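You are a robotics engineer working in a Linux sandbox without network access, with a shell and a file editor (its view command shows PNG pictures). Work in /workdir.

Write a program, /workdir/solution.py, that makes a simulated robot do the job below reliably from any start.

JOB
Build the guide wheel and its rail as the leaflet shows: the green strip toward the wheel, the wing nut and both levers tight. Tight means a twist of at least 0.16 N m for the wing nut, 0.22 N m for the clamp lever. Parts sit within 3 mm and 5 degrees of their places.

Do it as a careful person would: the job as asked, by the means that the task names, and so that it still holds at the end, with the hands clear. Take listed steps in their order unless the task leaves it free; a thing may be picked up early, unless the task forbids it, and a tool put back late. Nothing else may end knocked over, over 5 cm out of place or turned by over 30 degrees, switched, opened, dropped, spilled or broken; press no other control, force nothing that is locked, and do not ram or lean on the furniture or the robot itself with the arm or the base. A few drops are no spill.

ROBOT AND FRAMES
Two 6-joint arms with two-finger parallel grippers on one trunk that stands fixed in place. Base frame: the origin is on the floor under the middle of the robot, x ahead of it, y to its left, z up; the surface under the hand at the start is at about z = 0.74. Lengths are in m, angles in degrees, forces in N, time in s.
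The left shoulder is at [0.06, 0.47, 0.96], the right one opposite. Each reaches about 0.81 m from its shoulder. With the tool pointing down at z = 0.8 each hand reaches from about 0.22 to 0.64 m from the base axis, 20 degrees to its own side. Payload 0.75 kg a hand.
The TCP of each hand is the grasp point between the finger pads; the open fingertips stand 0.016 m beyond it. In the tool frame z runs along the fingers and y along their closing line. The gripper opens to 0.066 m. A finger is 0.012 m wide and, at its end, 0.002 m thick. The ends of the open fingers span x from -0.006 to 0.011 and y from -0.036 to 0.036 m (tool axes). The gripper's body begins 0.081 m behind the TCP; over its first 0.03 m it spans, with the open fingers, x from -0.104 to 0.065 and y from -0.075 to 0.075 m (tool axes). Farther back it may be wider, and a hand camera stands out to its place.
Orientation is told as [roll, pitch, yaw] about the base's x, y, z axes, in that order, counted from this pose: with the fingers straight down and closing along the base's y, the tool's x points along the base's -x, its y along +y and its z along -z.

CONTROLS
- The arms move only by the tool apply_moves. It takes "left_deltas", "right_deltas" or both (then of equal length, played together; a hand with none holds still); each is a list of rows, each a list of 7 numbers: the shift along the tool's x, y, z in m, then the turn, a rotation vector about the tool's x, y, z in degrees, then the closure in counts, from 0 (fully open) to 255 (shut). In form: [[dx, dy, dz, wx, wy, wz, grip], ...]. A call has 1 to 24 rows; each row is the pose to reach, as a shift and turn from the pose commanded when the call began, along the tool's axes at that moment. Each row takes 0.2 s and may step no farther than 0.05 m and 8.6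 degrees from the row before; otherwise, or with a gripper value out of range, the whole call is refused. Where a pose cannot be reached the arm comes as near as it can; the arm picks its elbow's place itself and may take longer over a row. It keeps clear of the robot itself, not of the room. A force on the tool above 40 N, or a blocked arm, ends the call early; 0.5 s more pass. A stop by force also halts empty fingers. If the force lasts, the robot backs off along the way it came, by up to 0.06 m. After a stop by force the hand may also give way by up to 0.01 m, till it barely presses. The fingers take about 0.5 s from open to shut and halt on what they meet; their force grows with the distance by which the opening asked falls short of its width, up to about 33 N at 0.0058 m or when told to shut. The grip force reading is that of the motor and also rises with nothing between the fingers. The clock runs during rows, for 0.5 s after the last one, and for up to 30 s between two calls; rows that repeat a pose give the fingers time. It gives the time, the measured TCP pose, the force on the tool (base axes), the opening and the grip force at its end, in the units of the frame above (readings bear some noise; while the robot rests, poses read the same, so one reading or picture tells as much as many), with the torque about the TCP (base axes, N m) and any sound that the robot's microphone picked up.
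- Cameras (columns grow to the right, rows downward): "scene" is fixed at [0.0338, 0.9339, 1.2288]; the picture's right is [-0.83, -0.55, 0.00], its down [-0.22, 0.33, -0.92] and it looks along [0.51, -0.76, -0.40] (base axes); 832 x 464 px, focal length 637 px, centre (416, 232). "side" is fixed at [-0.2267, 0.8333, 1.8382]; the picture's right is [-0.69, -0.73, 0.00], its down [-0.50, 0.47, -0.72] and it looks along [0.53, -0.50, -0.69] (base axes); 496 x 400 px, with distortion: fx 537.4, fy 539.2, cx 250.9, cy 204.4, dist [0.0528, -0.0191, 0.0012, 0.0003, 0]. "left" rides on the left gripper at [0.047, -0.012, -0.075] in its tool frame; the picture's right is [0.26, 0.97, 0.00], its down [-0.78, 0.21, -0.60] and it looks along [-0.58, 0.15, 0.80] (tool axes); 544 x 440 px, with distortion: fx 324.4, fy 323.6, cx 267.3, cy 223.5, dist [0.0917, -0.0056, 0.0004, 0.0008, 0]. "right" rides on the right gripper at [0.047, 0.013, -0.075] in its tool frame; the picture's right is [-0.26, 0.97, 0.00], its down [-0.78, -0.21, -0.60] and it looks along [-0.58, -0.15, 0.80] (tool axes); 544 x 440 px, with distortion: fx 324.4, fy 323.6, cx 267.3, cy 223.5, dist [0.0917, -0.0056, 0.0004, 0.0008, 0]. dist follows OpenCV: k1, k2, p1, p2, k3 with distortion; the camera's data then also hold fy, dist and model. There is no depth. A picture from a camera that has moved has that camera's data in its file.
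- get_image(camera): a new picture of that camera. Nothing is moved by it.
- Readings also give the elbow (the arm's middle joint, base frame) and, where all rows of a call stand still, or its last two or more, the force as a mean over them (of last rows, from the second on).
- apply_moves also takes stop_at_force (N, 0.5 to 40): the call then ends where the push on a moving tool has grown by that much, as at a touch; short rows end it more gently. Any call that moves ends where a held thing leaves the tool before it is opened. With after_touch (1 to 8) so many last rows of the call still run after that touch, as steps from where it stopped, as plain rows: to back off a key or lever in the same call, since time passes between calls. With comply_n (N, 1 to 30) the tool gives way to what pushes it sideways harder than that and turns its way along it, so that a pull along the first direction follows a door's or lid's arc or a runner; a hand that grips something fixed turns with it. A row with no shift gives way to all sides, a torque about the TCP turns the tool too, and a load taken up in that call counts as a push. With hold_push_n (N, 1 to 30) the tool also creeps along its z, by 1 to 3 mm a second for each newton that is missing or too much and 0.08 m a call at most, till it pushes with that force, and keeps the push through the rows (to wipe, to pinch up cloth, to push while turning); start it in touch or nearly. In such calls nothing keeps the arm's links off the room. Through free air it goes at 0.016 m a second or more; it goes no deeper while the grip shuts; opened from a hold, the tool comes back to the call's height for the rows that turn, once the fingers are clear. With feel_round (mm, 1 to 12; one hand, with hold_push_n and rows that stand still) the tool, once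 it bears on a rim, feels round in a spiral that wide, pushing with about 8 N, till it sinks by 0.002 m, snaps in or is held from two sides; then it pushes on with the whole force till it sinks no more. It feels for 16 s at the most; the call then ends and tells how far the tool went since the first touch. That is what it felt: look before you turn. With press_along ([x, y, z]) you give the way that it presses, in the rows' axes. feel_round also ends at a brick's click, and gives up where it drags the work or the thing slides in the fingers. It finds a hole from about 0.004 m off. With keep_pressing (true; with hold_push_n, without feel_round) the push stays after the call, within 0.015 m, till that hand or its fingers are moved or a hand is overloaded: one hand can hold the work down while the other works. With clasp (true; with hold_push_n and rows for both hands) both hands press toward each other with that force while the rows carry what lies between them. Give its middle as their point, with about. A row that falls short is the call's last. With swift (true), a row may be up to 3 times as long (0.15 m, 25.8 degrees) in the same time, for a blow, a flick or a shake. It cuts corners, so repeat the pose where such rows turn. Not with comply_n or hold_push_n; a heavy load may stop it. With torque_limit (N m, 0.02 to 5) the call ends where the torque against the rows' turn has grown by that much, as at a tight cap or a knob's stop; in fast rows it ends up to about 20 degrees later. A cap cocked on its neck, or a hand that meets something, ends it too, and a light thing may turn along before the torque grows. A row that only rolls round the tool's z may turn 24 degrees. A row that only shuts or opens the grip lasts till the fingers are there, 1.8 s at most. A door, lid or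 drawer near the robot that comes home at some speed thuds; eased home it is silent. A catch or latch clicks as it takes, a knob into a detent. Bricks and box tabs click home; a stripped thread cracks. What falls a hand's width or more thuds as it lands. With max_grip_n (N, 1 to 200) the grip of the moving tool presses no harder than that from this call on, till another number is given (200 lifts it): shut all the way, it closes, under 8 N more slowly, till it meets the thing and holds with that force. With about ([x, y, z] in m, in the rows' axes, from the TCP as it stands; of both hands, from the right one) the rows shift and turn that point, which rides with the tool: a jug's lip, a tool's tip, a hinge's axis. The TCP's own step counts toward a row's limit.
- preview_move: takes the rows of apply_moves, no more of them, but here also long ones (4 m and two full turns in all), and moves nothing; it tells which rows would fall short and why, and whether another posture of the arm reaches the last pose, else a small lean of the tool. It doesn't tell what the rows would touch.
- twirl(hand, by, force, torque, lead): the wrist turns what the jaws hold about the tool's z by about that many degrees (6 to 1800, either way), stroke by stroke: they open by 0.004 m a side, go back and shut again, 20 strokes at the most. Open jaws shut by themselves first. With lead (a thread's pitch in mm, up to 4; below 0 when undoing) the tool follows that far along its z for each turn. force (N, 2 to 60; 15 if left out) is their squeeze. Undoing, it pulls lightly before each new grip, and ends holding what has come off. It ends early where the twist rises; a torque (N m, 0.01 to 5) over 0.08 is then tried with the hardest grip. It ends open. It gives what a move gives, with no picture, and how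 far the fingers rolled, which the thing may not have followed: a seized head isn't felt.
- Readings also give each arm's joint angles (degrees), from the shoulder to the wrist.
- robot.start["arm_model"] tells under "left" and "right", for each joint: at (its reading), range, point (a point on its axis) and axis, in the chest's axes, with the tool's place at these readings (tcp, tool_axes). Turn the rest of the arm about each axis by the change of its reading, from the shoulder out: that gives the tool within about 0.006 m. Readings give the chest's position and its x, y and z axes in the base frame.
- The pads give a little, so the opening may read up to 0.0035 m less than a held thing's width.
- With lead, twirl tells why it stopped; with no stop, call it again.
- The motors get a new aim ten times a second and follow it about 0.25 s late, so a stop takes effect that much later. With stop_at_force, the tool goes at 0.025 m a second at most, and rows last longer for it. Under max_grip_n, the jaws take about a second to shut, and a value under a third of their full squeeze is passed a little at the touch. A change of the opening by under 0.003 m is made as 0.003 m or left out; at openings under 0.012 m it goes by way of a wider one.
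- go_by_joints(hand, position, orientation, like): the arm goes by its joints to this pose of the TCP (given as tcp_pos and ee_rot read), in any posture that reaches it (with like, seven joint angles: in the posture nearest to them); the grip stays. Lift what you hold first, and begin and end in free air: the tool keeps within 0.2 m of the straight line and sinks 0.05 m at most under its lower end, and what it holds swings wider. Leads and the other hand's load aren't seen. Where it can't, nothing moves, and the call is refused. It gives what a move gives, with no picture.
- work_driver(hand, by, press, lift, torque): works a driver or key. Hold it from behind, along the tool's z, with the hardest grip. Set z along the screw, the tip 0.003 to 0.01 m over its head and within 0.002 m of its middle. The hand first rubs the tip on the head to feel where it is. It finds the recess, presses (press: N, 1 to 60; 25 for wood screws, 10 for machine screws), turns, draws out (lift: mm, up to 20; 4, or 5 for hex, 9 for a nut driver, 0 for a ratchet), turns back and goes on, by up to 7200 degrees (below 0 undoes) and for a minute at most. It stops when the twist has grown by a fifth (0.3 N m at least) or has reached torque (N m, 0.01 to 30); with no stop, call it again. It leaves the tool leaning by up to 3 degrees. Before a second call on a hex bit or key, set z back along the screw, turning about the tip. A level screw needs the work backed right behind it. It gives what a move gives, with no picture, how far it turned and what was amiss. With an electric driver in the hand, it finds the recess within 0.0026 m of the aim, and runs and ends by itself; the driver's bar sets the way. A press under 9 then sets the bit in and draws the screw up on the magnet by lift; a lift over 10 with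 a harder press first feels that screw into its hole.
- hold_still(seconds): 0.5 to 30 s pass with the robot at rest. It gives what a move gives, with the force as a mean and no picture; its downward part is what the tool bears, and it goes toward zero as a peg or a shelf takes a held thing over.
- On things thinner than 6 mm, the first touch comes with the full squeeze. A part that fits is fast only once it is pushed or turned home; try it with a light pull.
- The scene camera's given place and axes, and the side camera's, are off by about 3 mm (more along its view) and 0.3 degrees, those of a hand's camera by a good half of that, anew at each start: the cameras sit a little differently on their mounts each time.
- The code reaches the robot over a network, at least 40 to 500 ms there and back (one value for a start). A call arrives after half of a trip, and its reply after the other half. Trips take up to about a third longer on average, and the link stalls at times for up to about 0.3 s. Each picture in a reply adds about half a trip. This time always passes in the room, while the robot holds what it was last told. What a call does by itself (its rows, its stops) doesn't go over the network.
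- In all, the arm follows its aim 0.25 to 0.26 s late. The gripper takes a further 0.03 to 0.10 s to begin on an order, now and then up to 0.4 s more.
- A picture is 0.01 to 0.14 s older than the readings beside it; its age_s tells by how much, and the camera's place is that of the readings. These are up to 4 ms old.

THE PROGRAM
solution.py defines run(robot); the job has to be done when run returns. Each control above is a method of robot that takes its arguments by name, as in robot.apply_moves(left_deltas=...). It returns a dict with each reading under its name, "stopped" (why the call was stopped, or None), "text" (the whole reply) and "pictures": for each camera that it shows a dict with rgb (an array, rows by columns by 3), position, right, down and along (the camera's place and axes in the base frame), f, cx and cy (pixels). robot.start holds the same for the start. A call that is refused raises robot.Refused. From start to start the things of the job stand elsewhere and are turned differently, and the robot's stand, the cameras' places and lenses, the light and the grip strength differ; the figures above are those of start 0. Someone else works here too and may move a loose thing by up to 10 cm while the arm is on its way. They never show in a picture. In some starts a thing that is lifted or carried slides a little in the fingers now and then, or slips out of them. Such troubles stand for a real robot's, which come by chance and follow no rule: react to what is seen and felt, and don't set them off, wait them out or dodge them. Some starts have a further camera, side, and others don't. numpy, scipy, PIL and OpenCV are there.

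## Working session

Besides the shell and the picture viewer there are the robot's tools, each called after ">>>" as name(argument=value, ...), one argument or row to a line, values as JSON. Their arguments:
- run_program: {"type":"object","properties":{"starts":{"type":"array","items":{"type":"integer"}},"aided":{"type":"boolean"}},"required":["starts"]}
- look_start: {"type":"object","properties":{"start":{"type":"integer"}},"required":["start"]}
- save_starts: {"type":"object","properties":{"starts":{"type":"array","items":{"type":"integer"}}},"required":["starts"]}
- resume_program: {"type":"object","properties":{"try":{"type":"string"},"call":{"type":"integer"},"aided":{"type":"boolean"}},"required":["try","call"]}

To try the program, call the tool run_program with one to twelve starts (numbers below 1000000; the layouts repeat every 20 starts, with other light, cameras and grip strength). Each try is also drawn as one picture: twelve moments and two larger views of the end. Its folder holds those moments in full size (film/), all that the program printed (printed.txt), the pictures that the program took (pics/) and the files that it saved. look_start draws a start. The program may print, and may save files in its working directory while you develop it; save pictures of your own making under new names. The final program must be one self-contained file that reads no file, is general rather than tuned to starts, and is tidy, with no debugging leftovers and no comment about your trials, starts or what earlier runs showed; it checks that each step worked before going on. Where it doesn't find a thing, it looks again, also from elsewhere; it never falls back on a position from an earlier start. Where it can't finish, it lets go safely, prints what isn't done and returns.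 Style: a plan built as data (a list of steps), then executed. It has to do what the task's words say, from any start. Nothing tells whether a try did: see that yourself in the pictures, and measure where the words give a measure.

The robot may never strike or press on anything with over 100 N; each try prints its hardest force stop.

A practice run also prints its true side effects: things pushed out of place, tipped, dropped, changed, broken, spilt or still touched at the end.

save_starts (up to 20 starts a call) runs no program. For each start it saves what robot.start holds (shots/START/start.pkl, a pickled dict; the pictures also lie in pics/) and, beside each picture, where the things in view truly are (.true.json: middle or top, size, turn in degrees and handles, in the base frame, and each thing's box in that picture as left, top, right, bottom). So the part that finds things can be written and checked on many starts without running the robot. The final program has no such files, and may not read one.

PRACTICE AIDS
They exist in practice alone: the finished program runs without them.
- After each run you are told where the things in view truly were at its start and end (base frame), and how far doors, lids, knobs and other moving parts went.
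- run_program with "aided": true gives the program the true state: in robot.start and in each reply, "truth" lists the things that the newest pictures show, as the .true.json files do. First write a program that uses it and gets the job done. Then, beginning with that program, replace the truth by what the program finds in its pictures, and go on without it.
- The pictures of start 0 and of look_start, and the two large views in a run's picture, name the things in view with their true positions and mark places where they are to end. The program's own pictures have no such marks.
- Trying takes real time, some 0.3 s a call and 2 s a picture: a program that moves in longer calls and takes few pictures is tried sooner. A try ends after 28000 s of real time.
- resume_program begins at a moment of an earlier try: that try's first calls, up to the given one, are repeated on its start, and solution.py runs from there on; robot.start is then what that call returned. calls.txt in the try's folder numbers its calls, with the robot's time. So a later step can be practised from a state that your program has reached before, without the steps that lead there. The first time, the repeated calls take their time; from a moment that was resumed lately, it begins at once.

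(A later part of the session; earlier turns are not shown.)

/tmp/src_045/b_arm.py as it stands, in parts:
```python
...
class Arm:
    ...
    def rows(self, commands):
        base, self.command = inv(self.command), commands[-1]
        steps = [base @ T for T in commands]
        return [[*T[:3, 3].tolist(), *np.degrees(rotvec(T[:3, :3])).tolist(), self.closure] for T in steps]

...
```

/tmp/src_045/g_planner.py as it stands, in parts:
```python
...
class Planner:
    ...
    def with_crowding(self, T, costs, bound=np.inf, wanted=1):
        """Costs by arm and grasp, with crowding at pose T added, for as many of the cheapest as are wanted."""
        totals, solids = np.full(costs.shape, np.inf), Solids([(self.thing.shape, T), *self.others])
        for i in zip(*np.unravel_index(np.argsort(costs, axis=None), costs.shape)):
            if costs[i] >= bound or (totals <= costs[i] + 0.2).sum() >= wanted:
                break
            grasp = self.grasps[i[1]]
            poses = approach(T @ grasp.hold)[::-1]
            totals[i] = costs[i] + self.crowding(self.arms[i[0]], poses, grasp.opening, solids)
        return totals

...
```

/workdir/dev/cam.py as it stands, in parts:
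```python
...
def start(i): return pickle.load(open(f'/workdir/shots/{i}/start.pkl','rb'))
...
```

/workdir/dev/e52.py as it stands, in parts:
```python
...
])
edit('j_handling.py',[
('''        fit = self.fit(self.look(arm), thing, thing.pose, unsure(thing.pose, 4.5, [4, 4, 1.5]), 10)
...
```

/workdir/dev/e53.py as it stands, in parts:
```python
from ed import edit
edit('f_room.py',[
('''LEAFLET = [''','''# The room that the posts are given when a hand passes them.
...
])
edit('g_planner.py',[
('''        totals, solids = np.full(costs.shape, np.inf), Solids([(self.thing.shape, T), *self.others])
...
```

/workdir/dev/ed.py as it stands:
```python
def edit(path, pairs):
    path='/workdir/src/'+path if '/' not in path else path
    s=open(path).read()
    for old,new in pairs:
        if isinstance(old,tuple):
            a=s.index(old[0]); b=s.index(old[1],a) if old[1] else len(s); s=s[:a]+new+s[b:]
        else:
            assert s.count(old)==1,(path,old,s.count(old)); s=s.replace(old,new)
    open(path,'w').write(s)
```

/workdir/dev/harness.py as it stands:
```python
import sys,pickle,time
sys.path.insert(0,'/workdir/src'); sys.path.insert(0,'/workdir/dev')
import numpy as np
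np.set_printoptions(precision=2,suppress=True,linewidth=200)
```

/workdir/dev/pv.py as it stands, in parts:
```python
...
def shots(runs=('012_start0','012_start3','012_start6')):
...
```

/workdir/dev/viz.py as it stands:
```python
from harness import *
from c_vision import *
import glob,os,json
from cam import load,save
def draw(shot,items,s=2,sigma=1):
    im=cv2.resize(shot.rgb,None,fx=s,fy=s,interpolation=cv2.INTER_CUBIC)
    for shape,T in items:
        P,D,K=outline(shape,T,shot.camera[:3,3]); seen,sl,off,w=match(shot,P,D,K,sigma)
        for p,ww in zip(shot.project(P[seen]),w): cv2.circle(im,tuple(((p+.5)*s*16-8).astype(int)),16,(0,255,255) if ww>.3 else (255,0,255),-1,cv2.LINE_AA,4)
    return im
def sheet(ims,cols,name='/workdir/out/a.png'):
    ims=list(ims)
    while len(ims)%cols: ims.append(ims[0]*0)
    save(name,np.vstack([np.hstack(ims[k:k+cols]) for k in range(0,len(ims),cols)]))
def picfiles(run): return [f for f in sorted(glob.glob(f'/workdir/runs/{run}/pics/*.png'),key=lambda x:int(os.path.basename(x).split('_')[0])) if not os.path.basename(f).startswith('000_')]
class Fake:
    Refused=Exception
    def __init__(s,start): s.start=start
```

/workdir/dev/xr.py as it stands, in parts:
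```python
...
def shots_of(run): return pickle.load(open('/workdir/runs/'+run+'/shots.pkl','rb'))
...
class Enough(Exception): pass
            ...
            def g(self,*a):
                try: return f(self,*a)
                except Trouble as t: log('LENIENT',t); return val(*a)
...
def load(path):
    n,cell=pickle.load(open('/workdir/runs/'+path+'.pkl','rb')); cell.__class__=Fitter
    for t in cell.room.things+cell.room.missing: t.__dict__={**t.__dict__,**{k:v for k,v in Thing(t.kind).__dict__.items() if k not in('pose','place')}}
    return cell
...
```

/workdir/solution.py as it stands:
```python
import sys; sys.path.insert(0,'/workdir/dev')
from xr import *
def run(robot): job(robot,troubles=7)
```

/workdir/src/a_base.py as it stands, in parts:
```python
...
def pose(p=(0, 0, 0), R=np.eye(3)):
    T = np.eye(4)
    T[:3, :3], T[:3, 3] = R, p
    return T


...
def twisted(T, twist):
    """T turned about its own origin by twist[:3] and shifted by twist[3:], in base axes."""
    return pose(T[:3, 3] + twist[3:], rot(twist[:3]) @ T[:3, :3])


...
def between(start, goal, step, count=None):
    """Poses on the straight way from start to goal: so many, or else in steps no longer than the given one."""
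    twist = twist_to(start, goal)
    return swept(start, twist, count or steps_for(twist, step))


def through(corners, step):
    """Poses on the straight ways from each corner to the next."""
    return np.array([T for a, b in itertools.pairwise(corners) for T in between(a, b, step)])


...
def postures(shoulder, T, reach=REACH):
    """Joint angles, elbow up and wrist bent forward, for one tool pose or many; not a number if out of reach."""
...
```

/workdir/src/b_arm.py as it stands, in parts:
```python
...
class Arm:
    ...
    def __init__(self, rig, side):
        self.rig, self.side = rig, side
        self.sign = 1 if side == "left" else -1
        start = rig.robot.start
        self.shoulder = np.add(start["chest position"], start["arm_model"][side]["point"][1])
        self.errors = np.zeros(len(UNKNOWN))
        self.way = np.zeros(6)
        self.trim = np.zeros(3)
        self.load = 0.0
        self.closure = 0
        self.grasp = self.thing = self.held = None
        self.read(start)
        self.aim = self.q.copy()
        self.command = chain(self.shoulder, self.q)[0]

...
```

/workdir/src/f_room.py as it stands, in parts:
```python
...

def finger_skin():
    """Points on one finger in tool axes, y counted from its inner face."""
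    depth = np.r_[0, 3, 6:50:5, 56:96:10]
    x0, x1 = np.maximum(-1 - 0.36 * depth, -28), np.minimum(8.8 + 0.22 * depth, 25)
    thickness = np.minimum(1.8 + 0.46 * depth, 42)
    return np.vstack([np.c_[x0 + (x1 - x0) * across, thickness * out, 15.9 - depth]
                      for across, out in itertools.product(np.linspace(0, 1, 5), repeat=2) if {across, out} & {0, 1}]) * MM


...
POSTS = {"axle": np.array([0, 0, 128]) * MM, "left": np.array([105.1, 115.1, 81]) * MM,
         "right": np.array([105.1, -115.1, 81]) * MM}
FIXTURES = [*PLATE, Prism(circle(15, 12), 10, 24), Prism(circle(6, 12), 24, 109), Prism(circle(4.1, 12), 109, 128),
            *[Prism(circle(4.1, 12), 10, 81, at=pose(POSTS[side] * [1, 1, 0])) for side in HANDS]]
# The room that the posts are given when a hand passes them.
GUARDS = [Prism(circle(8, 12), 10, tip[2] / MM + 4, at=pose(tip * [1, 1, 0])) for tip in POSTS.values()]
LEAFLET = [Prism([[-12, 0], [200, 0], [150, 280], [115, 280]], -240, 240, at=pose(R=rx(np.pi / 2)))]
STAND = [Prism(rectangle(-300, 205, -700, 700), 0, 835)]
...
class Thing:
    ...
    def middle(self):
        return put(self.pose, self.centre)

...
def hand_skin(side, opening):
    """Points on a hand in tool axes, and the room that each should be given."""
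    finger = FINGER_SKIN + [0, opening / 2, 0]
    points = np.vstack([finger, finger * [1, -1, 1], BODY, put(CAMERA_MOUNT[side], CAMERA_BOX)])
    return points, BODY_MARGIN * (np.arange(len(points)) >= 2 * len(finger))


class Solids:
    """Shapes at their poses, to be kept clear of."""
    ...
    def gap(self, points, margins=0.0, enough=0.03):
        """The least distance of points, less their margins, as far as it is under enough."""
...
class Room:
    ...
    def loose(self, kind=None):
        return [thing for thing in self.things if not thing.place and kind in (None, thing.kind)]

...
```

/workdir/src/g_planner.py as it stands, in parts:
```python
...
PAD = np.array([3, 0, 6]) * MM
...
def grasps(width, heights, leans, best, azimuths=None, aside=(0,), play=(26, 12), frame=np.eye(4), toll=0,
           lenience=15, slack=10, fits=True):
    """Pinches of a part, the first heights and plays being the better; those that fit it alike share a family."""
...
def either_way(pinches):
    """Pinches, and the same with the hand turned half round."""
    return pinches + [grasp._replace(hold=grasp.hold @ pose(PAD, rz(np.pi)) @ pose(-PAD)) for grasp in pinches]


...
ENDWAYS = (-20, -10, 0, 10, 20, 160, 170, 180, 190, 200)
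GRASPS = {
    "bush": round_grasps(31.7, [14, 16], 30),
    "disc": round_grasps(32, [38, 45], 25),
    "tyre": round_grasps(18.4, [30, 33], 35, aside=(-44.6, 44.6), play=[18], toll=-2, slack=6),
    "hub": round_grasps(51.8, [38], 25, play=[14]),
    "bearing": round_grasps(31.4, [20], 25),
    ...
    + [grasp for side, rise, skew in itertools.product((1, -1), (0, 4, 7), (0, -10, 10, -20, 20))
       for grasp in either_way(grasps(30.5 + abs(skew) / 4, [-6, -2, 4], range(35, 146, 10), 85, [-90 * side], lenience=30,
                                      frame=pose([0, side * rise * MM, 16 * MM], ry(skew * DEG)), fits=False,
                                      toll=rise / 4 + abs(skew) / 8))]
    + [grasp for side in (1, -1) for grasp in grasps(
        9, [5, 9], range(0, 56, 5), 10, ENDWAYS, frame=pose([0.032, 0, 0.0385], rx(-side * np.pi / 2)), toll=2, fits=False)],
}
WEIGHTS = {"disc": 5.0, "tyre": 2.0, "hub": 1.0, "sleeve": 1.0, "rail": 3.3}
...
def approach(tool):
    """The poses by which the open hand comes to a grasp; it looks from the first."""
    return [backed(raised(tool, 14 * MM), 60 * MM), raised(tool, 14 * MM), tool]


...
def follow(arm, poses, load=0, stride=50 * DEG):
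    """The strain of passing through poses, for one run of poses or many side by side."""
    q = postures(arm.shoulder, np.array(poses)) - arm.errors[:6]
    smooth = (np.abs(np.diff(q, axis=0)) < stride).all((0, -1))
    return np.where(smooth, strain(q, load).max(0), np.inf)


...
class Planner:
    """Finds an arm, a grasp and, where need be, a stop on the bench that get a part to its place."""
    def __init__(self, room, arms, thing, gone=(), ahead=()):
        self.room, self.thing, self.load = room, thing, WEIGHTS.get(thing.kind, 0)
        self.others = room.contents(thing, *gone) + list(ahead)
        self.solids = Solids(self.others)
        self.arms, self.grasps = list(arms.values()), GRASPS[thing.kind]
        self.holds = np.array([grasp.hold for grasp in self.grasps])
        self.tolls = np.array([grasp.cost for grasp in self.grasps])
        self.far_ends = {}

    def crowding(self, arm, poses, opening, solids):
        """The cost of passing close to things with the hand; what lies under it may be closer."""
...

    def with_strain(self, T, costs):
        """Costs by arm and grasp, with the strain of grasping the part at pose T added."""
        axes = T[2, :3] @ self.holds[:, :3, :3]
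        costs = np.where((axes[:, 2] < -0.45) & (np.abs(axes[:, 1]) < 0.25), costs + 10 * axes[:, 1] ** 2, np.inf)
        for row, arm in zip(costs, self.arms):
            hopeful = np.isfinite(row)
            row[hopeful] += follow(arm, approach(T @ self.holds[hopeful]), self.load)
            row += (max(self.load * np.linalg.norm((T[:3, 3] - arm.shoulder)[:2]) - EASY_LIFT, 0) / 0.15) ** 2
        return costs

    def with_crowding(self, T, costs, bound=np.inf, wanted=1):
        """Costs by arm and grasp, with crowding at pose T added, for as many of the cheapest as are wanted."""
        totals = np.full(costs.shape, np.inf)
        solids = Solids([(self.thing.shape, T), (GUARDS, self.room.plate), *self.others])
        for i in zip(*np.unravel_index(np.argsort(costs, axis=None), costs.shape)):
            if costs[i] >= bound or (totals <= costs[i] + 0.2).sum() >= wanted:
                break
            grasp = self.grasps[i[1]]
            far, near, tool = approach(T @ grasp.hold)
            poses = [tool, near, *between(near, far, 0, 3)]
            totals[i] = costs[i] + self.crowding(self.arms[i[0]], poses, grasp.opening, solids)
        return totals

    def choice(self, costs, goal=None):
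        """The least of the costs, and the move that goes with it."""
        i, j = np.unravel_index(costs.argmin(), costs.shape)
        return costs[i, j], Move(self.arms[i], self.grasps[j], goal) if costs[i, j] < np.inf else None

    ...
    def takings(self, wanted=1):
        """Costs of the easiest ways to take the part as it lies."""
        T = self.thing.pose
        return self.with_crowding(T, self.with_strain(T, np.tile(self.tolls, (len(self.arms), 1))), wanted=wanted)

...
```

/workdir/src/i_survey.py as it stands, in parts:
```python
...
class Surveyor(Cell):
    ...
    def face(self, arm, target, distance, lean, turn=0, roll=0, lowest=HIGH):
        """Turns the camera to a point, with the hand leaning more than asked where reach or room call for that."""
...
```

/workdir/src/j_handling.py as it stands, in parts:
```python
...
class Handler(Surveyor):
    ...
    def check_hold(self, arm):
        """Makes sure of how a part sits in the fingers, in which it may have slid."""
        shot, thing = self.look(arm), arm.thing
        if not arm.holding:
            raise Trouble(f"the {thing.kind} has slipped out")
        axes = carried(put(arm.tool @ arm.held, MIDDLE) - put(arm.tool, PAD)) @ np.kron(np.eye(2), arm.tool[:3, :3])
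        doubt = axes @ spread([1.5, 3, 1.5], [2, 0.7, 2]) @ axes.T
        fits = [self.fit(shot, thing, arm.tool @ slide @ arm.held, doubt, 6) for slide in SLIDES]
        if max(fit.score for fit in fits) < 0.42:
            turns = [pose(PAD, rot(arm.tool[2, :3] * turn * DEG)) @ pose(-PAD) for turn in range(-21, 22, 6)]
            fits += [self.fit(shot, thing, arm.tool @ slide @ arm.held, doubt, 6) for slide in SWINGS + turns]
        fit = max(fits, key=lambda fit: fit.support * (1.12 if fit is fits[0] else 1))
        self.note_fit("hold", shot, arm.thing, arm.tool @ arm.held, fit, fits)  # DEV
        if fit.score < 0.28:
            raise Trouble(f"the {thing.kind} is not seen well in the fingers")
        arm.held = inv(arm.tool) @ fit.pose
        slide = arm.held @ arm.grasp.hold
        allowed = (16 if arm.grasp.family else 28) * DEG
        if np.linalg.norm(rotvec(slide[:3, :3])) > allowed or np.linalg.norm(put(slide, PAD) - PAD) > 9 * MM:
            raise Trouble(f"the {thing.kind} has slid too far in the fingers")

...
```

```bash
cd /workdir/dev; cat > e54.py <<'E'
from ed import edit
edit('f_room.py',[
(('# The room that the posts are given','LEAFLET = ['),''),
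])
edit('g_planner.py',[
('''        totals = np.full(costs.shape, np.inf)
        solids = Solids([(self.thing.shape, T), (GUARDS, self.room.plate), *self.others])
''','''        totals, solids = np.full(costs.shape, np.inf), Solids([(self.thing.shape, T), *self.others])
'''),
('''            grasp = self.grasps[i[1]]
            far, near, tool = approach(T @ grasp.hold)
            poses = [tool, near, *between(near, far, 0, 3)]
            totals[i] = costs[i] + self.crowding(self.arms[i[0]], poses, grasp.opening, solids)
''','''            arm, grasp = self.arms[i[0]], self.grasps[i[1]]
            poses = approach(T @ grasp.hold)[::-1]
            totals[i] = costs[i] + self.crowding(arm, poses, grasp.opening, solids)
            if totals[i] < bound:
                totals[i] += self.grazing(arm, poses, grasp.opening)
'''),
('''    def with_strain(self, T, costs):''','''    def grazing(self, arm, corners, opening):
        """The cost of sweeping the hand past the posts."""
        points = np.vstack([put(tool, hand_skin(arm.side, opening)[0]) for tool in through(corners, 12 * MM)])
        return ((7 * MM - self.posts.gap(points, enough=7 * MM)) / (2 * MM)) ** 2

    def with_strain(self, T, costs):'''),
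('''        self.solids = Solids(self.others)
''','''        self.solids, self.posts = Solids(self.others), Solids([(FIXTURES[2:], room.plate)])
'''),
('''either_way(grasps(30.5 + abs(skew) / 4, [-6, -2, 4], range(35, 146, 10), 85, [-90 * side], lenience=30,
''','''either_way(grasps(31.5, [-6, -2, 4], range(35, 146, 10), 85, [-90 * side], lenience=30,
                                      play=[room + abs(skew) / 5 for room in (24, 11, 7)],
'''),
])
E
python3 e54.py; cat > q58.py <<'E'
from xr import *
c=load('047_start58/s10'); t=min(c.room.loose('lever'),key=lambda t:abs(t.middle[1]+.1)); print(t.middle)
for wheel in (1,0):
    gone=[] if wheel else [x for x in c.room.things if x.place]
    t0=time.time(); P=Planner(c.room,c.arms,t,gone); C=P.takings(12); print(time.time()-t0)
    for k in np.argsort(C,axis=None)[:5]:
        i,j=np.unravel_index(k,C.shape); g=P.grasps[j]; T=t.pose@g.hold; a=P.arms[i]; q=postures(a.shoulder,T)-a.errors[:6]
        print('%.1f'%C[i,j],a.side,'w%.0f/%.0f toll %.1f strain %.1f graze %.1f'%(g.width*1e3,g.opening*1e3,g.cost,follow(a,approach(T)),P.grazing(a,approach(T),g.opening)),(q/DEG).round(),'z',T[:3,2],(put(T,PAD)*1e3).round())
E
python3 q58.py; cat pt.py | head -40
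```

```text
[ 0.63 -0.09  0.75]
0.4372832775115967
48.6 right w32/42 toll 8.4 strain 3.3 graze 12.3 [ 29.  68. -55.  11.  49. 153.] z [ 0.34  0.33 -0.88] [ 645. -106.  763.]
50.6 right w32/40 toll 6.4 strain 1.6 graze 18.9 [ 26.  67. -46.  31.  40. -54.] z [ 0.33  0.52 -0.79] [ 646. -107.  756.]
50.9 right w32/40 toll 9.2 strain 0.6 graze 23.4 [ 25.  64. -37.  54.  31. -76.] z [ 0.39  0.63 -0.67] [ 648. -103.  760.]
52.6 right w32/40 toll 7.4 strain 1.3 graze 17.1 [ 26.  66. -47.  31.  41. -53.] z [ 0.33  0.52 -0.79] [ 646. -107.  760.]
52.7 right w32/56 toll 6.3 strain 3.8 graze 16.0 [ 23.  69. -48.  51.  45. -78.] z [ 0.26  0.69 -0.67] [ 648. -103.  762.]
0.4159693717956543
48.6 right w32/42 toll 8.4 strain 3.3 graze 12.3 [ 29.  68. -55.  11.  49. 153.] z [ 0.34  0.33 -0.88] [ 645. -106.  763.]
50.6 right w32/40 toll 6.4 strain 1.6 graze 18.9 [ 26.  67. -46.  31.  40. -54.] z [ 0.33  0.52 -0.79] [ 646. -107.  756.]
50.9 right w32/40 toll 9.2 strain 0.6 graze 23.4 [ 25.  64. -37.  54.  31. -76.] z [ 0.39  0.63 -0.67] [ 648. -103.  760.]
52.6 right w32/40 toll 7.4 strain 1.3 graze 17.1 [ 26.  66. -47.  31.  41. -53.] z [ 0.33  0.52 -0.79] [ 646. -107.  760.]
52.7 right w32/56 toll 6.3 strain 3.8 graze 16.0 [ 23.  69. -48.  51.  45. -78.] z [ 0.26  0.69 -0.67] [ 648. -103.  762.]
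"offline walk through the plan with true poses"
from xr import *
from viz import Fake
from cam import start
LYING=pose([0,0,0.0175],RESTS["lever"][0])
def world(i):
    st=start(i); c=Dry.__new__(Dry); c.rig=Rig(Fake(st)); c.arms=c.rig.arms; c.in_work=None; sh=Shot(st['pictures']['scene']); ax=pickle.load(open('/workdir/dev/axles.pkl','rb'))[i]
    ax=np.round((ax-[.03,.04])/.05)*.05+[.03,.04]
    try: L=pickle.load(open(f'/tmp/leaf{i}.pkl','rb'))
    except OSError: L=leaflet_guess(sh,plate_guess(sh)[1])[1]; pickle.dump(L,open(f'/tmp/leaf{i}.pkl','wb'))
    c.room=room=Room(pose([*ax,BENCH]),L); room.missing=[]; c.o=[]
    for k,ts in truth(i).items():
        for t in ts:
            if k=='leaflet': continue
            T=pose([*t['centre'][:2],BENCH],rz(t['yaw']*DEG))
            if k=='lever' and t['centre'][2]>.755: T=T@pose([-.023,.0215,0.001])@LYING@pose(R=rz(9*DEG))
            elif k=='lever': T=T@pose([-.023,.0215,0])@LYING
            if k=='rail': T=T@pose([0,.0043,0],rz(np.pi))
            room.things.append(Thing(k,T))
    return c
class Dry(Fitter):
    def note_plan(s,p,c,m): s.o.append('%s %.1f'%(p.kind[:3],c))
    def take(s,thing,move): move.arm.thing=thing; move.arm.grasp=move.grasp; s.o.append(move.arm.side[0]+'%d'%np.degrees(np.arccos(-(thing.pose@move.grasp.hold)[2,2])))
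    def way(s,arm,start,goal):
        arm.aim=arm.joints_for(start); arm.q=arm.aim.copy(); arm.opening=arm.grasp.width; arm.held=inv(arm.grasp.hold); arm.load=WEIGHTS.get(arm.thing.kind,0)
        arm.glide=lambda w: s.o.append('^%.0f/%.0f'%(((w@arm.held)[:,2,3].max()-BENCH)*1e3,postures(arm.shoulder,w)[:,2].min()/DEG)); s.travel=lambda a,g: s.o.append('JOINTS'); s.carry(arm,goal); arm.load=0
    def lay(s,arm,goal): s.way(arm,raised(arm.thing.pose,LIFT)@arm.grasp.hold,raised(goal,LIFT)@arm.grasp.hold); arm.thing.pose=goal; s.o.append('%s>(%.0f,%.0f)'%(arm.thing.kind[:3],*put(inv(s.room.plate),arm.thing.middle)[:2]*100))
    def do(s,step):
        a=step.action.__name__
        if a in('thread','start_thread'):
            p=step.places[0]; arm=s.fetch(p); t=arm.thing; g=Planner(s.room,s.arms,t).fitting(arm,p,arm.grasp)[1]; s.way(arm,raised(t.pose,LIFT)@arm.grasp.hold,raised(g,POSTS[p.post][2]-p.seat+HOVER)@arm.grasp.hold); t.pose=pose(s.room.over(p.post,p.seat)); t.place=p
            if t.kind=='lever':
                cr=[s.best_crank(s.arms[p.post],t,k*CRANK_STEP) for k in range(18)]; s.o.append('crank r%.0f d%.0f'%(min(c.radius for c in cr)*1e3,min(c.depth for c in cr)*1e3))
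        elif a=='clear_way': s.clear_way(*step.places)
        elif a=='fit_rail':
            r,=s.room.loose('rail'); g,goal=s.ready_rail(r); s.o.append('roll %.0f'%(tilt_of(goal)/DEG)); r.pose=s.room.seated(RAIL); r.place=step.places[0]
        else: return
        s.o.append('|')
if __name__=='__main__':
  for i in map(int,sys.argv[1:]):
```

```bash
cd /workdir/dev; cat > q18.py <<'E'
from xr import *
rng=np.random.default_rng(0)
E=[load(os.path.basename(p)+'/s00').arms[h].errors for p in sorted(glob.glob('/workdir/runs/04[57]_*')) if os.path.exists(p+'/s00.pkl') for h in HANDS]
print(np.std(E,0)[:6]/DEG)
c=load('047_start58/s10'); t=min(c.room.loose('lever'),key=lambda t:abs(t.middle[1]+.1))
T0=[T for k,T,p in shots_of('047_start58')[104]['things'] if k=='lever' and abs(T[1,3]+.1)<.05][0]; sh0=c.arms['right'].shoulder.copy()
for e in E[::2]:
    a=c.arms['right']; a.errors=e; a.shoulder=sh0+np.r_[rng.normal(0,.006,2),0]; t.pose=twisted(T0,np.r_[rng.normal(0,2*DEG,3),rng.normal(0,1*MM,3)]); o=[]
    for wheel in (1,0):
        P=Planner(c.room,c.arms,t,[] if wheel else [x for x in c.room.things if x.place]); C=P.takings(); cost,m=P.choice(C)
        o.append('%5.1f'%cost+(' w%.0f/%.0f gap %.1f q1 %.0f'%(m.grasp.width*1e3,m.grasp.opening*1e3,7-2*P.grazing(a,approach(t.pose@m.grasp.hold),m.grasp.opening)**.5,(postures(a.shoulder,t.pose@m.grasp.hold)-e[:6])[1]/DEG) if m else ''))
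    print((e[1:3]/DEG).round(1),*o,sep=' | ')
E
python3 q18.py
```

```text
[0.94 0.4  0.43 2.06 1.41 2.34]
[-0.1 -0.3] |  52.0 w32/44 gap -1.8 q1 66 |  18.6 w9/21 gap 5.4 q1 70
[-0.9  0.2] |  38.9 w32/60 gap 0.1 q1 66 |  38.9 w32/60 gap 0.1 q1 66
[ 0.5 -0.6] |  40.7 w32/60 gap -2.4 q1 66 |  22.6 w9/21 gap 2.6 q1 69
[-0.2  0.2] |  23.0 w32/38 gap 0.3 q1 68 |  18.3 w9/21 gap 5.9 q1 69
[-0.1  0.4] |  48.8 w32/44 gap -1.6 q1 66 |  28.5 w9/21 gap 6.3 q1 68
[ 0.6 -0.5] |  43.1 w32/42 gap -1.6 q1 64 |  16.6 w9/21 gap 2.7 q1 67
[ 0.2 -0.1] |  15.3 w32/38 gap 0.2 q1 67 |  14.5 w9/21 gap 3.3 q1 65
[-0.2  0.4] |  40.4 w32/60 gap 0.6 q1 69 |  40.4 w32/60 gap 0.6 q1 69
[-0.1 -0.1] |  53.8 w32/58 gap -2.9 q1 66 |  17.7 w9/21 gap 0.2 q1 66
[ 0.2 -0.6] |  17.2 w32/38 gap 1.1 q1 69 |  16.3 w9/21 gap 2.7 q1 68
[ 0.8 -0.2] |  39.0 w32/46 gap 0.8 q1 68 |  39.0 w32/46 gap 0.8 q1 68
[-0.3  0.2] |  43.6 w32/58 gap -2.0 q1 66 |  19.9 w9/21 gap 5.8 q1 68
[ 0.1 -0.6] |  43.3 w32/44 gap -0.4 q1 68 |  43.3 w32/44 gap -0.4 q1 68
[-0.6  0.5] |  31.8 w32/38 gap 1.4 q1 70 |  31.8 w32/38 gap 1.4 q1 70
[ 0.5 -0.2] |  52.4 w32/46 gap -2.3 q1 61 |  18.3 w9/21 gap 2.6 q1 67
[ 0.1 -0.2] |  28.9 w32/38 gap -0.3 q1 69 |  15.0 w9/21 gap 3.5 q1 67
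[ 0.2 -0.2] |  49.6 w32/58 gap -3.3 q1 67 |  49.6 w32/58 gap -3.3 q1 67
[ 0.5 -0.4] |  17.1 w32/38 gap 1.1 q1 70 |  17.1 w32/38 gap 1.1 q1 70
[-0.5  0.6] |  45.2 w32/40 gap -0.3 q1 66 |  45.2 w32/40 gap -0.3 q1 66
[ 0.2 -0.2] |  52.7 w32/58 gap -3.5 q1 66 |  52.7 w32/58 gap -3.5 q1 66
[-0.  -0.4] |  52.2 w32/40 gap -0.4 q1 69 |  19.0 w9/21 gap 3.5 q1 69
[ 0.2 -0.4] |  15.4 w32/38 gap 4.1 q1 70 |  13.8 w9/35 gap 5.9 q1 69
[-0.2  0.1] |  42.9 w32/46 gap -2.3 q1 65 |  42.9 w32/46 gap -2.3 q1 65
```

```bash
cd /workdir/dev; cat > e55.py <<'E'
from ed import edit
edit('f_room.py',[
('''def finger_skin():
    """Points on one finger in tool axes, y counted from its inner face."""
    depth = np.r_[0, 3, 6:50:5, 56:96:10]
    x0, x1 = np.maximum(-1 - 0.36 * depth, -28), np.minimum(8.8 + 0.22 * depth, 25)
    thickness = np.minimum(1.8 + 0.46 * depth, 42)
''','''def finger_section(depth):
    """A finger's least and greatest x and its thickness at depths behind its tip, all in mm."""
    return np.maximum(-1 - 0.36 * depth, -28), np.minimum(8.8 + 0.22 * depth, 25), np.minimum(1.8 + 0.46 * depth, 42)


def finger_distance(points, opening):
    """About how far points in tool axes lie outside the fingers; below zero inside them."""
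    x, y, z = np.moveaxis(points / MM, -1, 0)
    y, depth = np.abs(y) - opening / MM / 2, 15.9 - z
    x0, x1, thickness = finger_section(depth)
    return np.max([x0 - x, x - x1, -y, y - thickness, -depth, depth - 96], 0) * MM


def finger_skin():
    """Points on one finger in tool axes, y counted from its inner face."""
    depth = np.r_[0, 3, 6:50:5, 56:96:10]
    x0, x1, thickness = finger_section(depth)
'''),
('''LEAFLET = [''','''POST_CORES = np.vstack([tip - np.outer(np.arange(2, 70, 4) * MM, UP) for tip in POSTS.values()])
LEAFLET = ['''),
])
edit('g_planner.py',[
(('    def grazing(self','    def with_strain'),'''    def grazing(self, corners, opening):
        """The cost of sweeping the fingers past the posts."""
        points = np.array([put(inv(tool) @ self.room.plate, POST_CORES) for tool in through(corners, 8 * MM)])
        return (max(11 * MM - finger_distance(points, opening).min(), 0) / (2 * MM)) ** 2

'''),
('self.grazing(arm, poses, grasp.opening)','self.grazing(poses, grasp.opening)'),
('''        self.solids, self.posts = Solids(self.others), Solids([(FIXTURES[2:], room.plate)])
''','''        self.solids = Solids(self.others)
'''),
])
E
python3 e55.py; sed -i 's/P.grazing(a,approach/P.grazing(approach/' q18.py; python3 q18.py
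```

```text
[0.94 0.4  0.43 2.06 1.41 2.34]
[-0.1 -0.3] | 135.7 w32/46 gap -13.3 q1 65 |  18.6 w9/21 gap 5.2 q1 70
[-0.9  0.2] |  95.8 w32/60 gap -9.7 q1 66 |  95.8 w32/60 gap -9.7 q1 66
[ 0.5 -0.6] | 130.5 w32/42 gap -16.4 q1 66 |  22.0 w9/21 gap 2.3 q1 69
[-0.2  0.2] |  29.5 w32/38 gap -2.2 q1 68 |  18.1 w9/21 gap 5.8 q1 69
[-0.1  0.4] | 108.1 w32/46 gap -13.0 q1 65 |  26.0 w9/21 gap 6.3 q1 68
[ 0.6 -0.5] | 135.3 w32/40 gap -13.8 q1 69 |  17.5 w9/21 gap 2.5 q1 67
[ 0.2 -0.1] |  19.9 w32/38 gap -1.1 q1 67 |  15.2 w9/21 gap 1.9 q1 67
[-0.2  0.4] |  87.9 w32/60 gap -8.2 q1 69 |  87.9 w32/60 gap -8.2 q1 69
[-0.1 -0.1] | 115.1 w32/40 gap -11.5 q1 68 |  21.3 w9/21 gap 0.0 q1 66
[ 0.2 -0.6] |  20.8 w32/38 gap -0.5 q1 69 |  17.4 w9/21 gap 1.8 q1 68
[ 0.8 -0.2] |  62.6 w32/38 gap -5.2 q1 69 |  62.6 w32/38 gap -5.2 q1 69
[-0.3  0.2] | 138.6 w32/40 gap -14.2 q1 68 |  19.9 w9/21 gap 6.2 q1 68
[ 0.1 -0.6] | 120.2 w32/60 gap -11.8 q1 63 | 120.2 w32/60 gap -11.8 q1 63
[-0.6  0.5] |  35.9 w32/38 gap -1.5 q1 70 |  35.9 w32/38 gap -1.5 q1 70
[ 0.5 -0.2] | 132.9 w32/40 gap -14.1 q1 67 |  19.7 w9/21 gap 0.3 q1 67
[ 0.1 -0.2] |  37.3 w32/38 gap -3.3 q1 69 |  15.8 w9/21 gap 3.1 q1 67
[ 0.2 -0.2] | 137.3 w32/60 gap -13.9 q1 67 | 137.3 w32/60 gap -13.9 q1 67
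[ 0.5 -0.4] |  18.9 w32/38 gap 1.5 q1 70 |  17.8 w9/21 gap 7.0 q1 69
[-0.5  0.6] |  97.7 w32/46 gap -10.4 q1 66 |  97.7 w32/46 gap -10.4 q1 66
[ 0.2 -0.2] | 175.8 w32/40 gap -16.4 q1 68 | 175.8 w32/40 gap -16.4 q1 68
[-0.  -0.4] | 139.3 w32/40 gap -13.9 q1 68 |  20.3 w9/21 gap 0.9 q1 69
[ 0.2 -0.4] |  14.9 w32/38 gap 3.8 q1 69 |  13.7 w9/35 gap 4.2 q1 69
[-0.2  0.1] |  98.8 w32/60 gap -9.4 q1 65 |  98.8 w32/60 gap -9.4 q1 65
```

```bash
cd /workdir/dev; cat > e56.py <<'E'
from ed import edit
edit('g_planner.py',[
('''    + [grasp for side in (1, -1) for grasp in grasps(
        9, [5, 9], range(0, 56, 5), 10, ENDWAYS, frame=pose([0.032, 0, 0.0385], rx(-side * np.pi / 2)), toll=2, fits=False)],
''','''    + [grasp for side, out in itertools.product((1, -1), (30, 39, 48))
       for grasp in grasps(9, [5, 9], range(0, 56, 5), 10, ENDWAYS, play=(22, 10), toll=2 + (out - 30) / 4, fits=False,
                           frame=pose(np.array([out, 0, 38.5]) * MM, rx(-side * np.pi / 2)))],
'''),
])
E
python3 e56.py; sed -i "s/' w%.0f\/%.0f gap %.1f q1 %.0f'%(/' x%.0f w%.0f\/%.0f gap %.1f q1 %.0f'%(put(m.grasp.hold,PAD)[0]*1e3,/" q18.py; python3 q18.py
```

```text
[0.94 0.4  0.43 2.06 1.41 2.34]
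[-0.1 -0.3] | 135.7 x1 w32/46 gap -13.3 q1 65 |  15.3 x39 w9/31 gap 4.9 q1 69
[-0.9  0.2] |  95.8 x2 w32/60 gap -9.7 q1 66 |  95.8 x2 w32/60 gap -9.7 q1 66
[ 0.5 -0.6] | 130.5 x2 w32/42 gap -16.4 q1 66 |  16.5 x48 w9/31 gap 6.7 q1 68
[-0.2  0.2] |  29.5 x0 w32/38 gap -2.2 q1 68 |  17.6 x48 w9/31 gap 7.0 q1 69
[-0.1  0.4] | 108.1 x1 w32/46 gap -13.0 q1 65 |  15.3 x39 w9/31 gap 4.7 q1 69
[ 0.6 -0.5] | 135.3 x-1 w32/40 gap -13.8 q1 69 |  13.4 x48 w9/31 gap 6.6 q1 66
[ 0.2 -0.1] |  19.9 x0 w32/38 gap -1.1 q1 67 |  11.8 x48 w9/31 gap 6.9 q1 65
[-0.2  0.4] |  87.9 x2 w32/60 gap -8.2 q1 69 |  35.1 x39 w9/31 gap 7.0 q1 69
[-0.1 -0.1] | 115.1 x-1 w32/40 gap -11.5 q1 68 |  13.2 x48 w9/31 gap 4.1 q1 66
[ 0.2 -0.6] |  20.8 x0 w32/38 gap -0.5 q1 69 |  13.0 x48 w9/31 gap 5.4 q1 68
[ 0.8 -0.2] |  62.6 x0 w32/38 gap -5.2 q1 69 |  62.6 x0 w32/38 gap -5.2 q1 69
[-0.3  0.2] | 138.6 x-1 w32/40 gap -14.2 q1 68 |  15.7 x39 w9/31 gap 5.8 q1 69
[ 0.1 -0.6] | 120.2 x2 w32/60 gap -11.8 q1 63 | 120.2 x2 w32/60 gap -11.8 q1 63
[-0.6  0.5] |  35.9 x0 w32/38 gap -1.5 q1 70 |  35.9 x0 w32/38 gap -1.5 q1 70
[ 0.5 -0.2] | 132.9 x-1 w32/40 gap -14.1 q1 67 |  12.8 x48 w9/31 gap 5.4 q1 67
[ 0.1 -0.2] |  37.3 x0 w32/38 gap -3.3 q1 69 |  13.3 x48 w9/31 gap 7.0 q1 67
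[ 0.2 -0.2] | 137.3 x2 w32/60 gap -13.9 q1 67 | 137.3 x2 w32/60 gap -13.9 q1 67
[ 0.5 -0.4] |  18.9 x0 w32/38 gap 1.5 q1 70 |  15.1 x39 w9/31 gap 7.0 q1 68
[-0.5  0.6] |  97.7 x1 w32/46 gap -10.4 q1 66 |  97.7 x1 w32/46 gap -10.4 q1 66
[ 0.2 -0.2] | 175.8 x-1 w32/40 gap -16.4 q1 68 |  21.2 x48 w9/31 gap 7.0 q1 69
[-0.  -0.4] | 139.3 x-1 w32/40 gap -13.9 q1 68 |  15.6 x48 w9/31 gap 6.3 q1 66
[ 0.2 -0.4] |  14.9 x0 w32/38 gap 3.8 q1 69 |  11.8 x48 w9/31 gap 3.7 q1 65
[-0.2  0.1] |  98.8 x2 w32/60 gap -9.4 q1 65 |  98.8 x2 w32/60 gap -9.4 q1 65
```

```bash
cd /workdir/dev; python3 - <<'E'
from xr import *
st=pickle.load(open('/workdir/shots/58/start.pkl','rb')); print(st['arm_model']['right']['range'])
import re
m=0
for f in glob.glob('/workdir/runs/04*/shots.pkl')[:40]:
    for d in pickle.load(open(f,'rb')): m=max(m,d['q'][1])
print(m/DEG)
rng=np.random.default_rng(0)
E=[load(os.path.basename(p)+'/s00').arms[h].errors for p in sorted(glob.glob('/workdir/runs/04[57]_*')) if os.path.exists(p+'/s00.pkl') for h in HANDS]
c=load('047_start58/s10'); t=min(c.room.loose('lever'),key=lambda t:abs(t.middle[1]+.1))
T0=[T for k,T,p in shots_of('047_start58')[104]['things'] if k=='lever' and abs(T[1,3]+.1)<.05][0]; sh0=c.arms['right'].shoulder.copy()
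for n,e in enumerate(E[::2]):
    a=c.arms['right']; a.errors=e; a.shoulder=sh0+np.r_[rng.normal(0,.006,2),0]; t.pose=twisted(T0,np.r_[rng.normal(0,2*DEG,3),rng.normal(0,1*MM,3)])
    if n not in(1,12,16): continue
    P=Planner(c.room,c.arms,t,[x for x in c.room.things if x.place]); rows=[]
    for g in P.grasps:
        T=t.pose@g.hold
        if g.width<.01 and T[2,2]<-.45:
            q=(postures(a.shoulder,T,.61)-e[:6])/DEG
            if np.isfinite(q).all() and q[1]<73:
                cr=P.crowding(a,approach(T),g.opening,Solids([(t.shape,t.pose),*P.others]))+P.grazing(approach(T),g.opening)
                rows.append((round(q[1],1),round(cr,1),round(put(g.hold,PAD)[0]*1e3),q.round(),T[:3,2]))
    print(n,(a.shoulder-sh0)*1e3)
    for r in sorted([r for r in rows if r[1]<12],key=lambda r:r[0])[:3]: print(*r)
E
```

```text
[[-175.0, 175.0], [-104.0, 70.0], [0.0, 0.0], [2.0, 178.0], [-175.0, 175.0], [-105.0, 126.0], [-175.0, 175.0]]
70.16672375725582
1 [-4.22 -7.59  0.  ]
12 [ 0.97 -3.51  0.  ]
71.8 1.7 39 [ 44.  72. -55. -41.  52.  63.] [ 0.68 -0.05 -0.73]
71.8 9.7 39 [ 44.  72. -55. -41.  52.  63.] [ 0.68 -0.05 -0.73]
72.1 6.1 39 [ 44.  72. -55. -42.  52.  63.] [ 0.68 -0.05 -0.73]
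16 [-3.41 -6.18  0.  ]
72.0 1.6 39 [ 46.  72. -56. -46.  51.  57.] [ 0.7  -0.04 -0.72]
72.0 7.9 39 [ 46.  72. -56. -46.  51.  57.] [ 0.7  -0.04 -0.72]
72.3 4.6 39 [ 46.  72. -56. -47.  50.  57.] [ 0.7  -0.04 -0.72]/workdir/src/a_base.py:179: RuntimeWarning: invalid value encountered in arccos
  rise = np.arctan2(z, out) + np.arccos((upper ** 2 + span ** 2 - FOREARM ** 2) / (2 * upper * span))
```

```bash
cd /workdir/dev; cat > e57.py <<'E'
from ed import edit
edit('g_planner.py',[
(('''    + [grasp for side, out in itertools.product((1, -1), (30, 39, 48))''','}\nWEIGHTS'),
'''    + [grasp for side, out, skew in itertools.product((1, -1), (30, 42, 54), range(-30, 31, 10))
       for grasp in grasps(9, [5, 9], range(0, 56, 5), 10, (skew, skew + 180), toll=out / 5 - 4 + abs(skew) / 10,
                           play=[room + abs(skew) / 4 for room in (20, 8)], fits=False,
                           frame=pose(np.array([out, 0, 38.5]) * MM, rx(-side * np.pi / 2)))],
'''),
])
edit('j_handling.py',[('for turn in range(-21, 22, 6)]','for turn in range(-33, 34, 6)]'),('(16 if arm.grasp.family else 28)','(16 if arm.grasp.family else 36)')])
E
python3 e57.py; sed -i "s/ x%.0f w%.0f/ x%.0f sk%.0f w%.0f/; s/(put(m.grasp.hold,PAD)\[0\]\*1e3,/(put(m.grasp.hold,PAD)[0]*1e3,np.degrees(np.arcsin(m.grasp.hold[0,1])),/; s/for wheel in (1,0)/for wheel in (0,)/" q18.py; time python3 q18.py; python3 -c "
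from xr import *
print(len(GRASPS['lever']))"
```

```text
[0.94 0.4  0.43 2.06 1.41 2.34]
[-0.1 -0.3] |  16.6 x42 sk20 w9/34 gap 4.2 q1 68
[-0.9  0.2] |  95.8 x2 sk70 w32/60 gap -9.7 q1 66
[ 0.5 -0.6] |  18.3 x54 sk20 w9/34 gap 7.0 q1 67
[-0.2  0.2] |  18.2 x54 sk30 w9/36 gap 2.8 q1 65
[-0.1  0.4] |  16.4 x54 sk30 w9/36 gap 3.2 q1 66
[ 0.6 -0.5] |  15.1 x54 sk20 w9/34 gap 7.0 q1 65
[ 0.2 -0.1] |  13.8 x54 sk20 w9/34 gap 7.0 q1 67
[-0.2  0.4] |  19.3 x54 sk30 w9/36 gap 6.8 q1 66
[-0.1 -0.1] |  14.9 x54 sk20 w9/34 gap 6.5 q1 65
[ 0.2 -0.6] |  14.6 x54 sk20 w9/34 gap 7.0 q1 67
[ 0.8 -0.2] |  16.6 x54 sk30 w9/36 gap 5.6 q1 67
[-0.3  0.2] |  17.0 x42 sk20 w9/34 gap 5.1 q1 69
[ 0.1 -0.6] |  35.0 x54 sk30 w9/24 gap 7.0 q1 66
[-0.6  0.5] |  19.5 x54 sk30 w9/36 gap 6.5 q1 69
[ 0.5 -0.2] |  14.5 x54 sk20 w9/34 gap 7.0 q1 66
[ 0.1 -0.2] |  15.0 x54 sk20 w9/34 gap 7.0 q1 66
[ 0.2 -0.2] |  20.6 x54 sk30 w9/36 gap 2.1 q1 66
[ 0.5 -0.4] |  18.2 x54 sk30 w9/36 gap 5.2 q1 66
[-0.5  0.6] |  23.8 x54 sk30 w9/36 gap 6.2 q1 67
[ 0.2 -0.2] |  22.7 x54 sk30 w9/24 gap 5.1 q1 70
[-0.  -0.4] |  17.5 x54 sk20 w9/34 gap 7.0 q1 68
[ 0.2 -0.4] |  13.4 x54 sk20 w9/34 gap 5.9 q1 64
[-0.2  0.1] |  25.5 x42 sk30 w9/24 gap 3.5 q1 69
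10520
real	0m13.721s
user	0m13.371s
sys	0m0.329s
```

```bash
cd /workdir && wc -l src/* && cat solution.py && ls runs | tail -5 && cat dev/pt.py
```

```text
      0 src/__pycache__
    204 src/a_base.py
    277 src/b_arm.py
    220 src/c_vision.py
    142 src/d_calibration.py
     38 src/e_parts.py
    151 src/f_room.py
    224 src/g_planner.py
     99 src/h_cell.py
    198 src/i_survey.py
    265 src/j_handling.py
    137 src/k_rail.py
    148 src/l_screws.py
    112 src/m_job.py
   2215 totalwc: src/__pycache__: Is a directory
```

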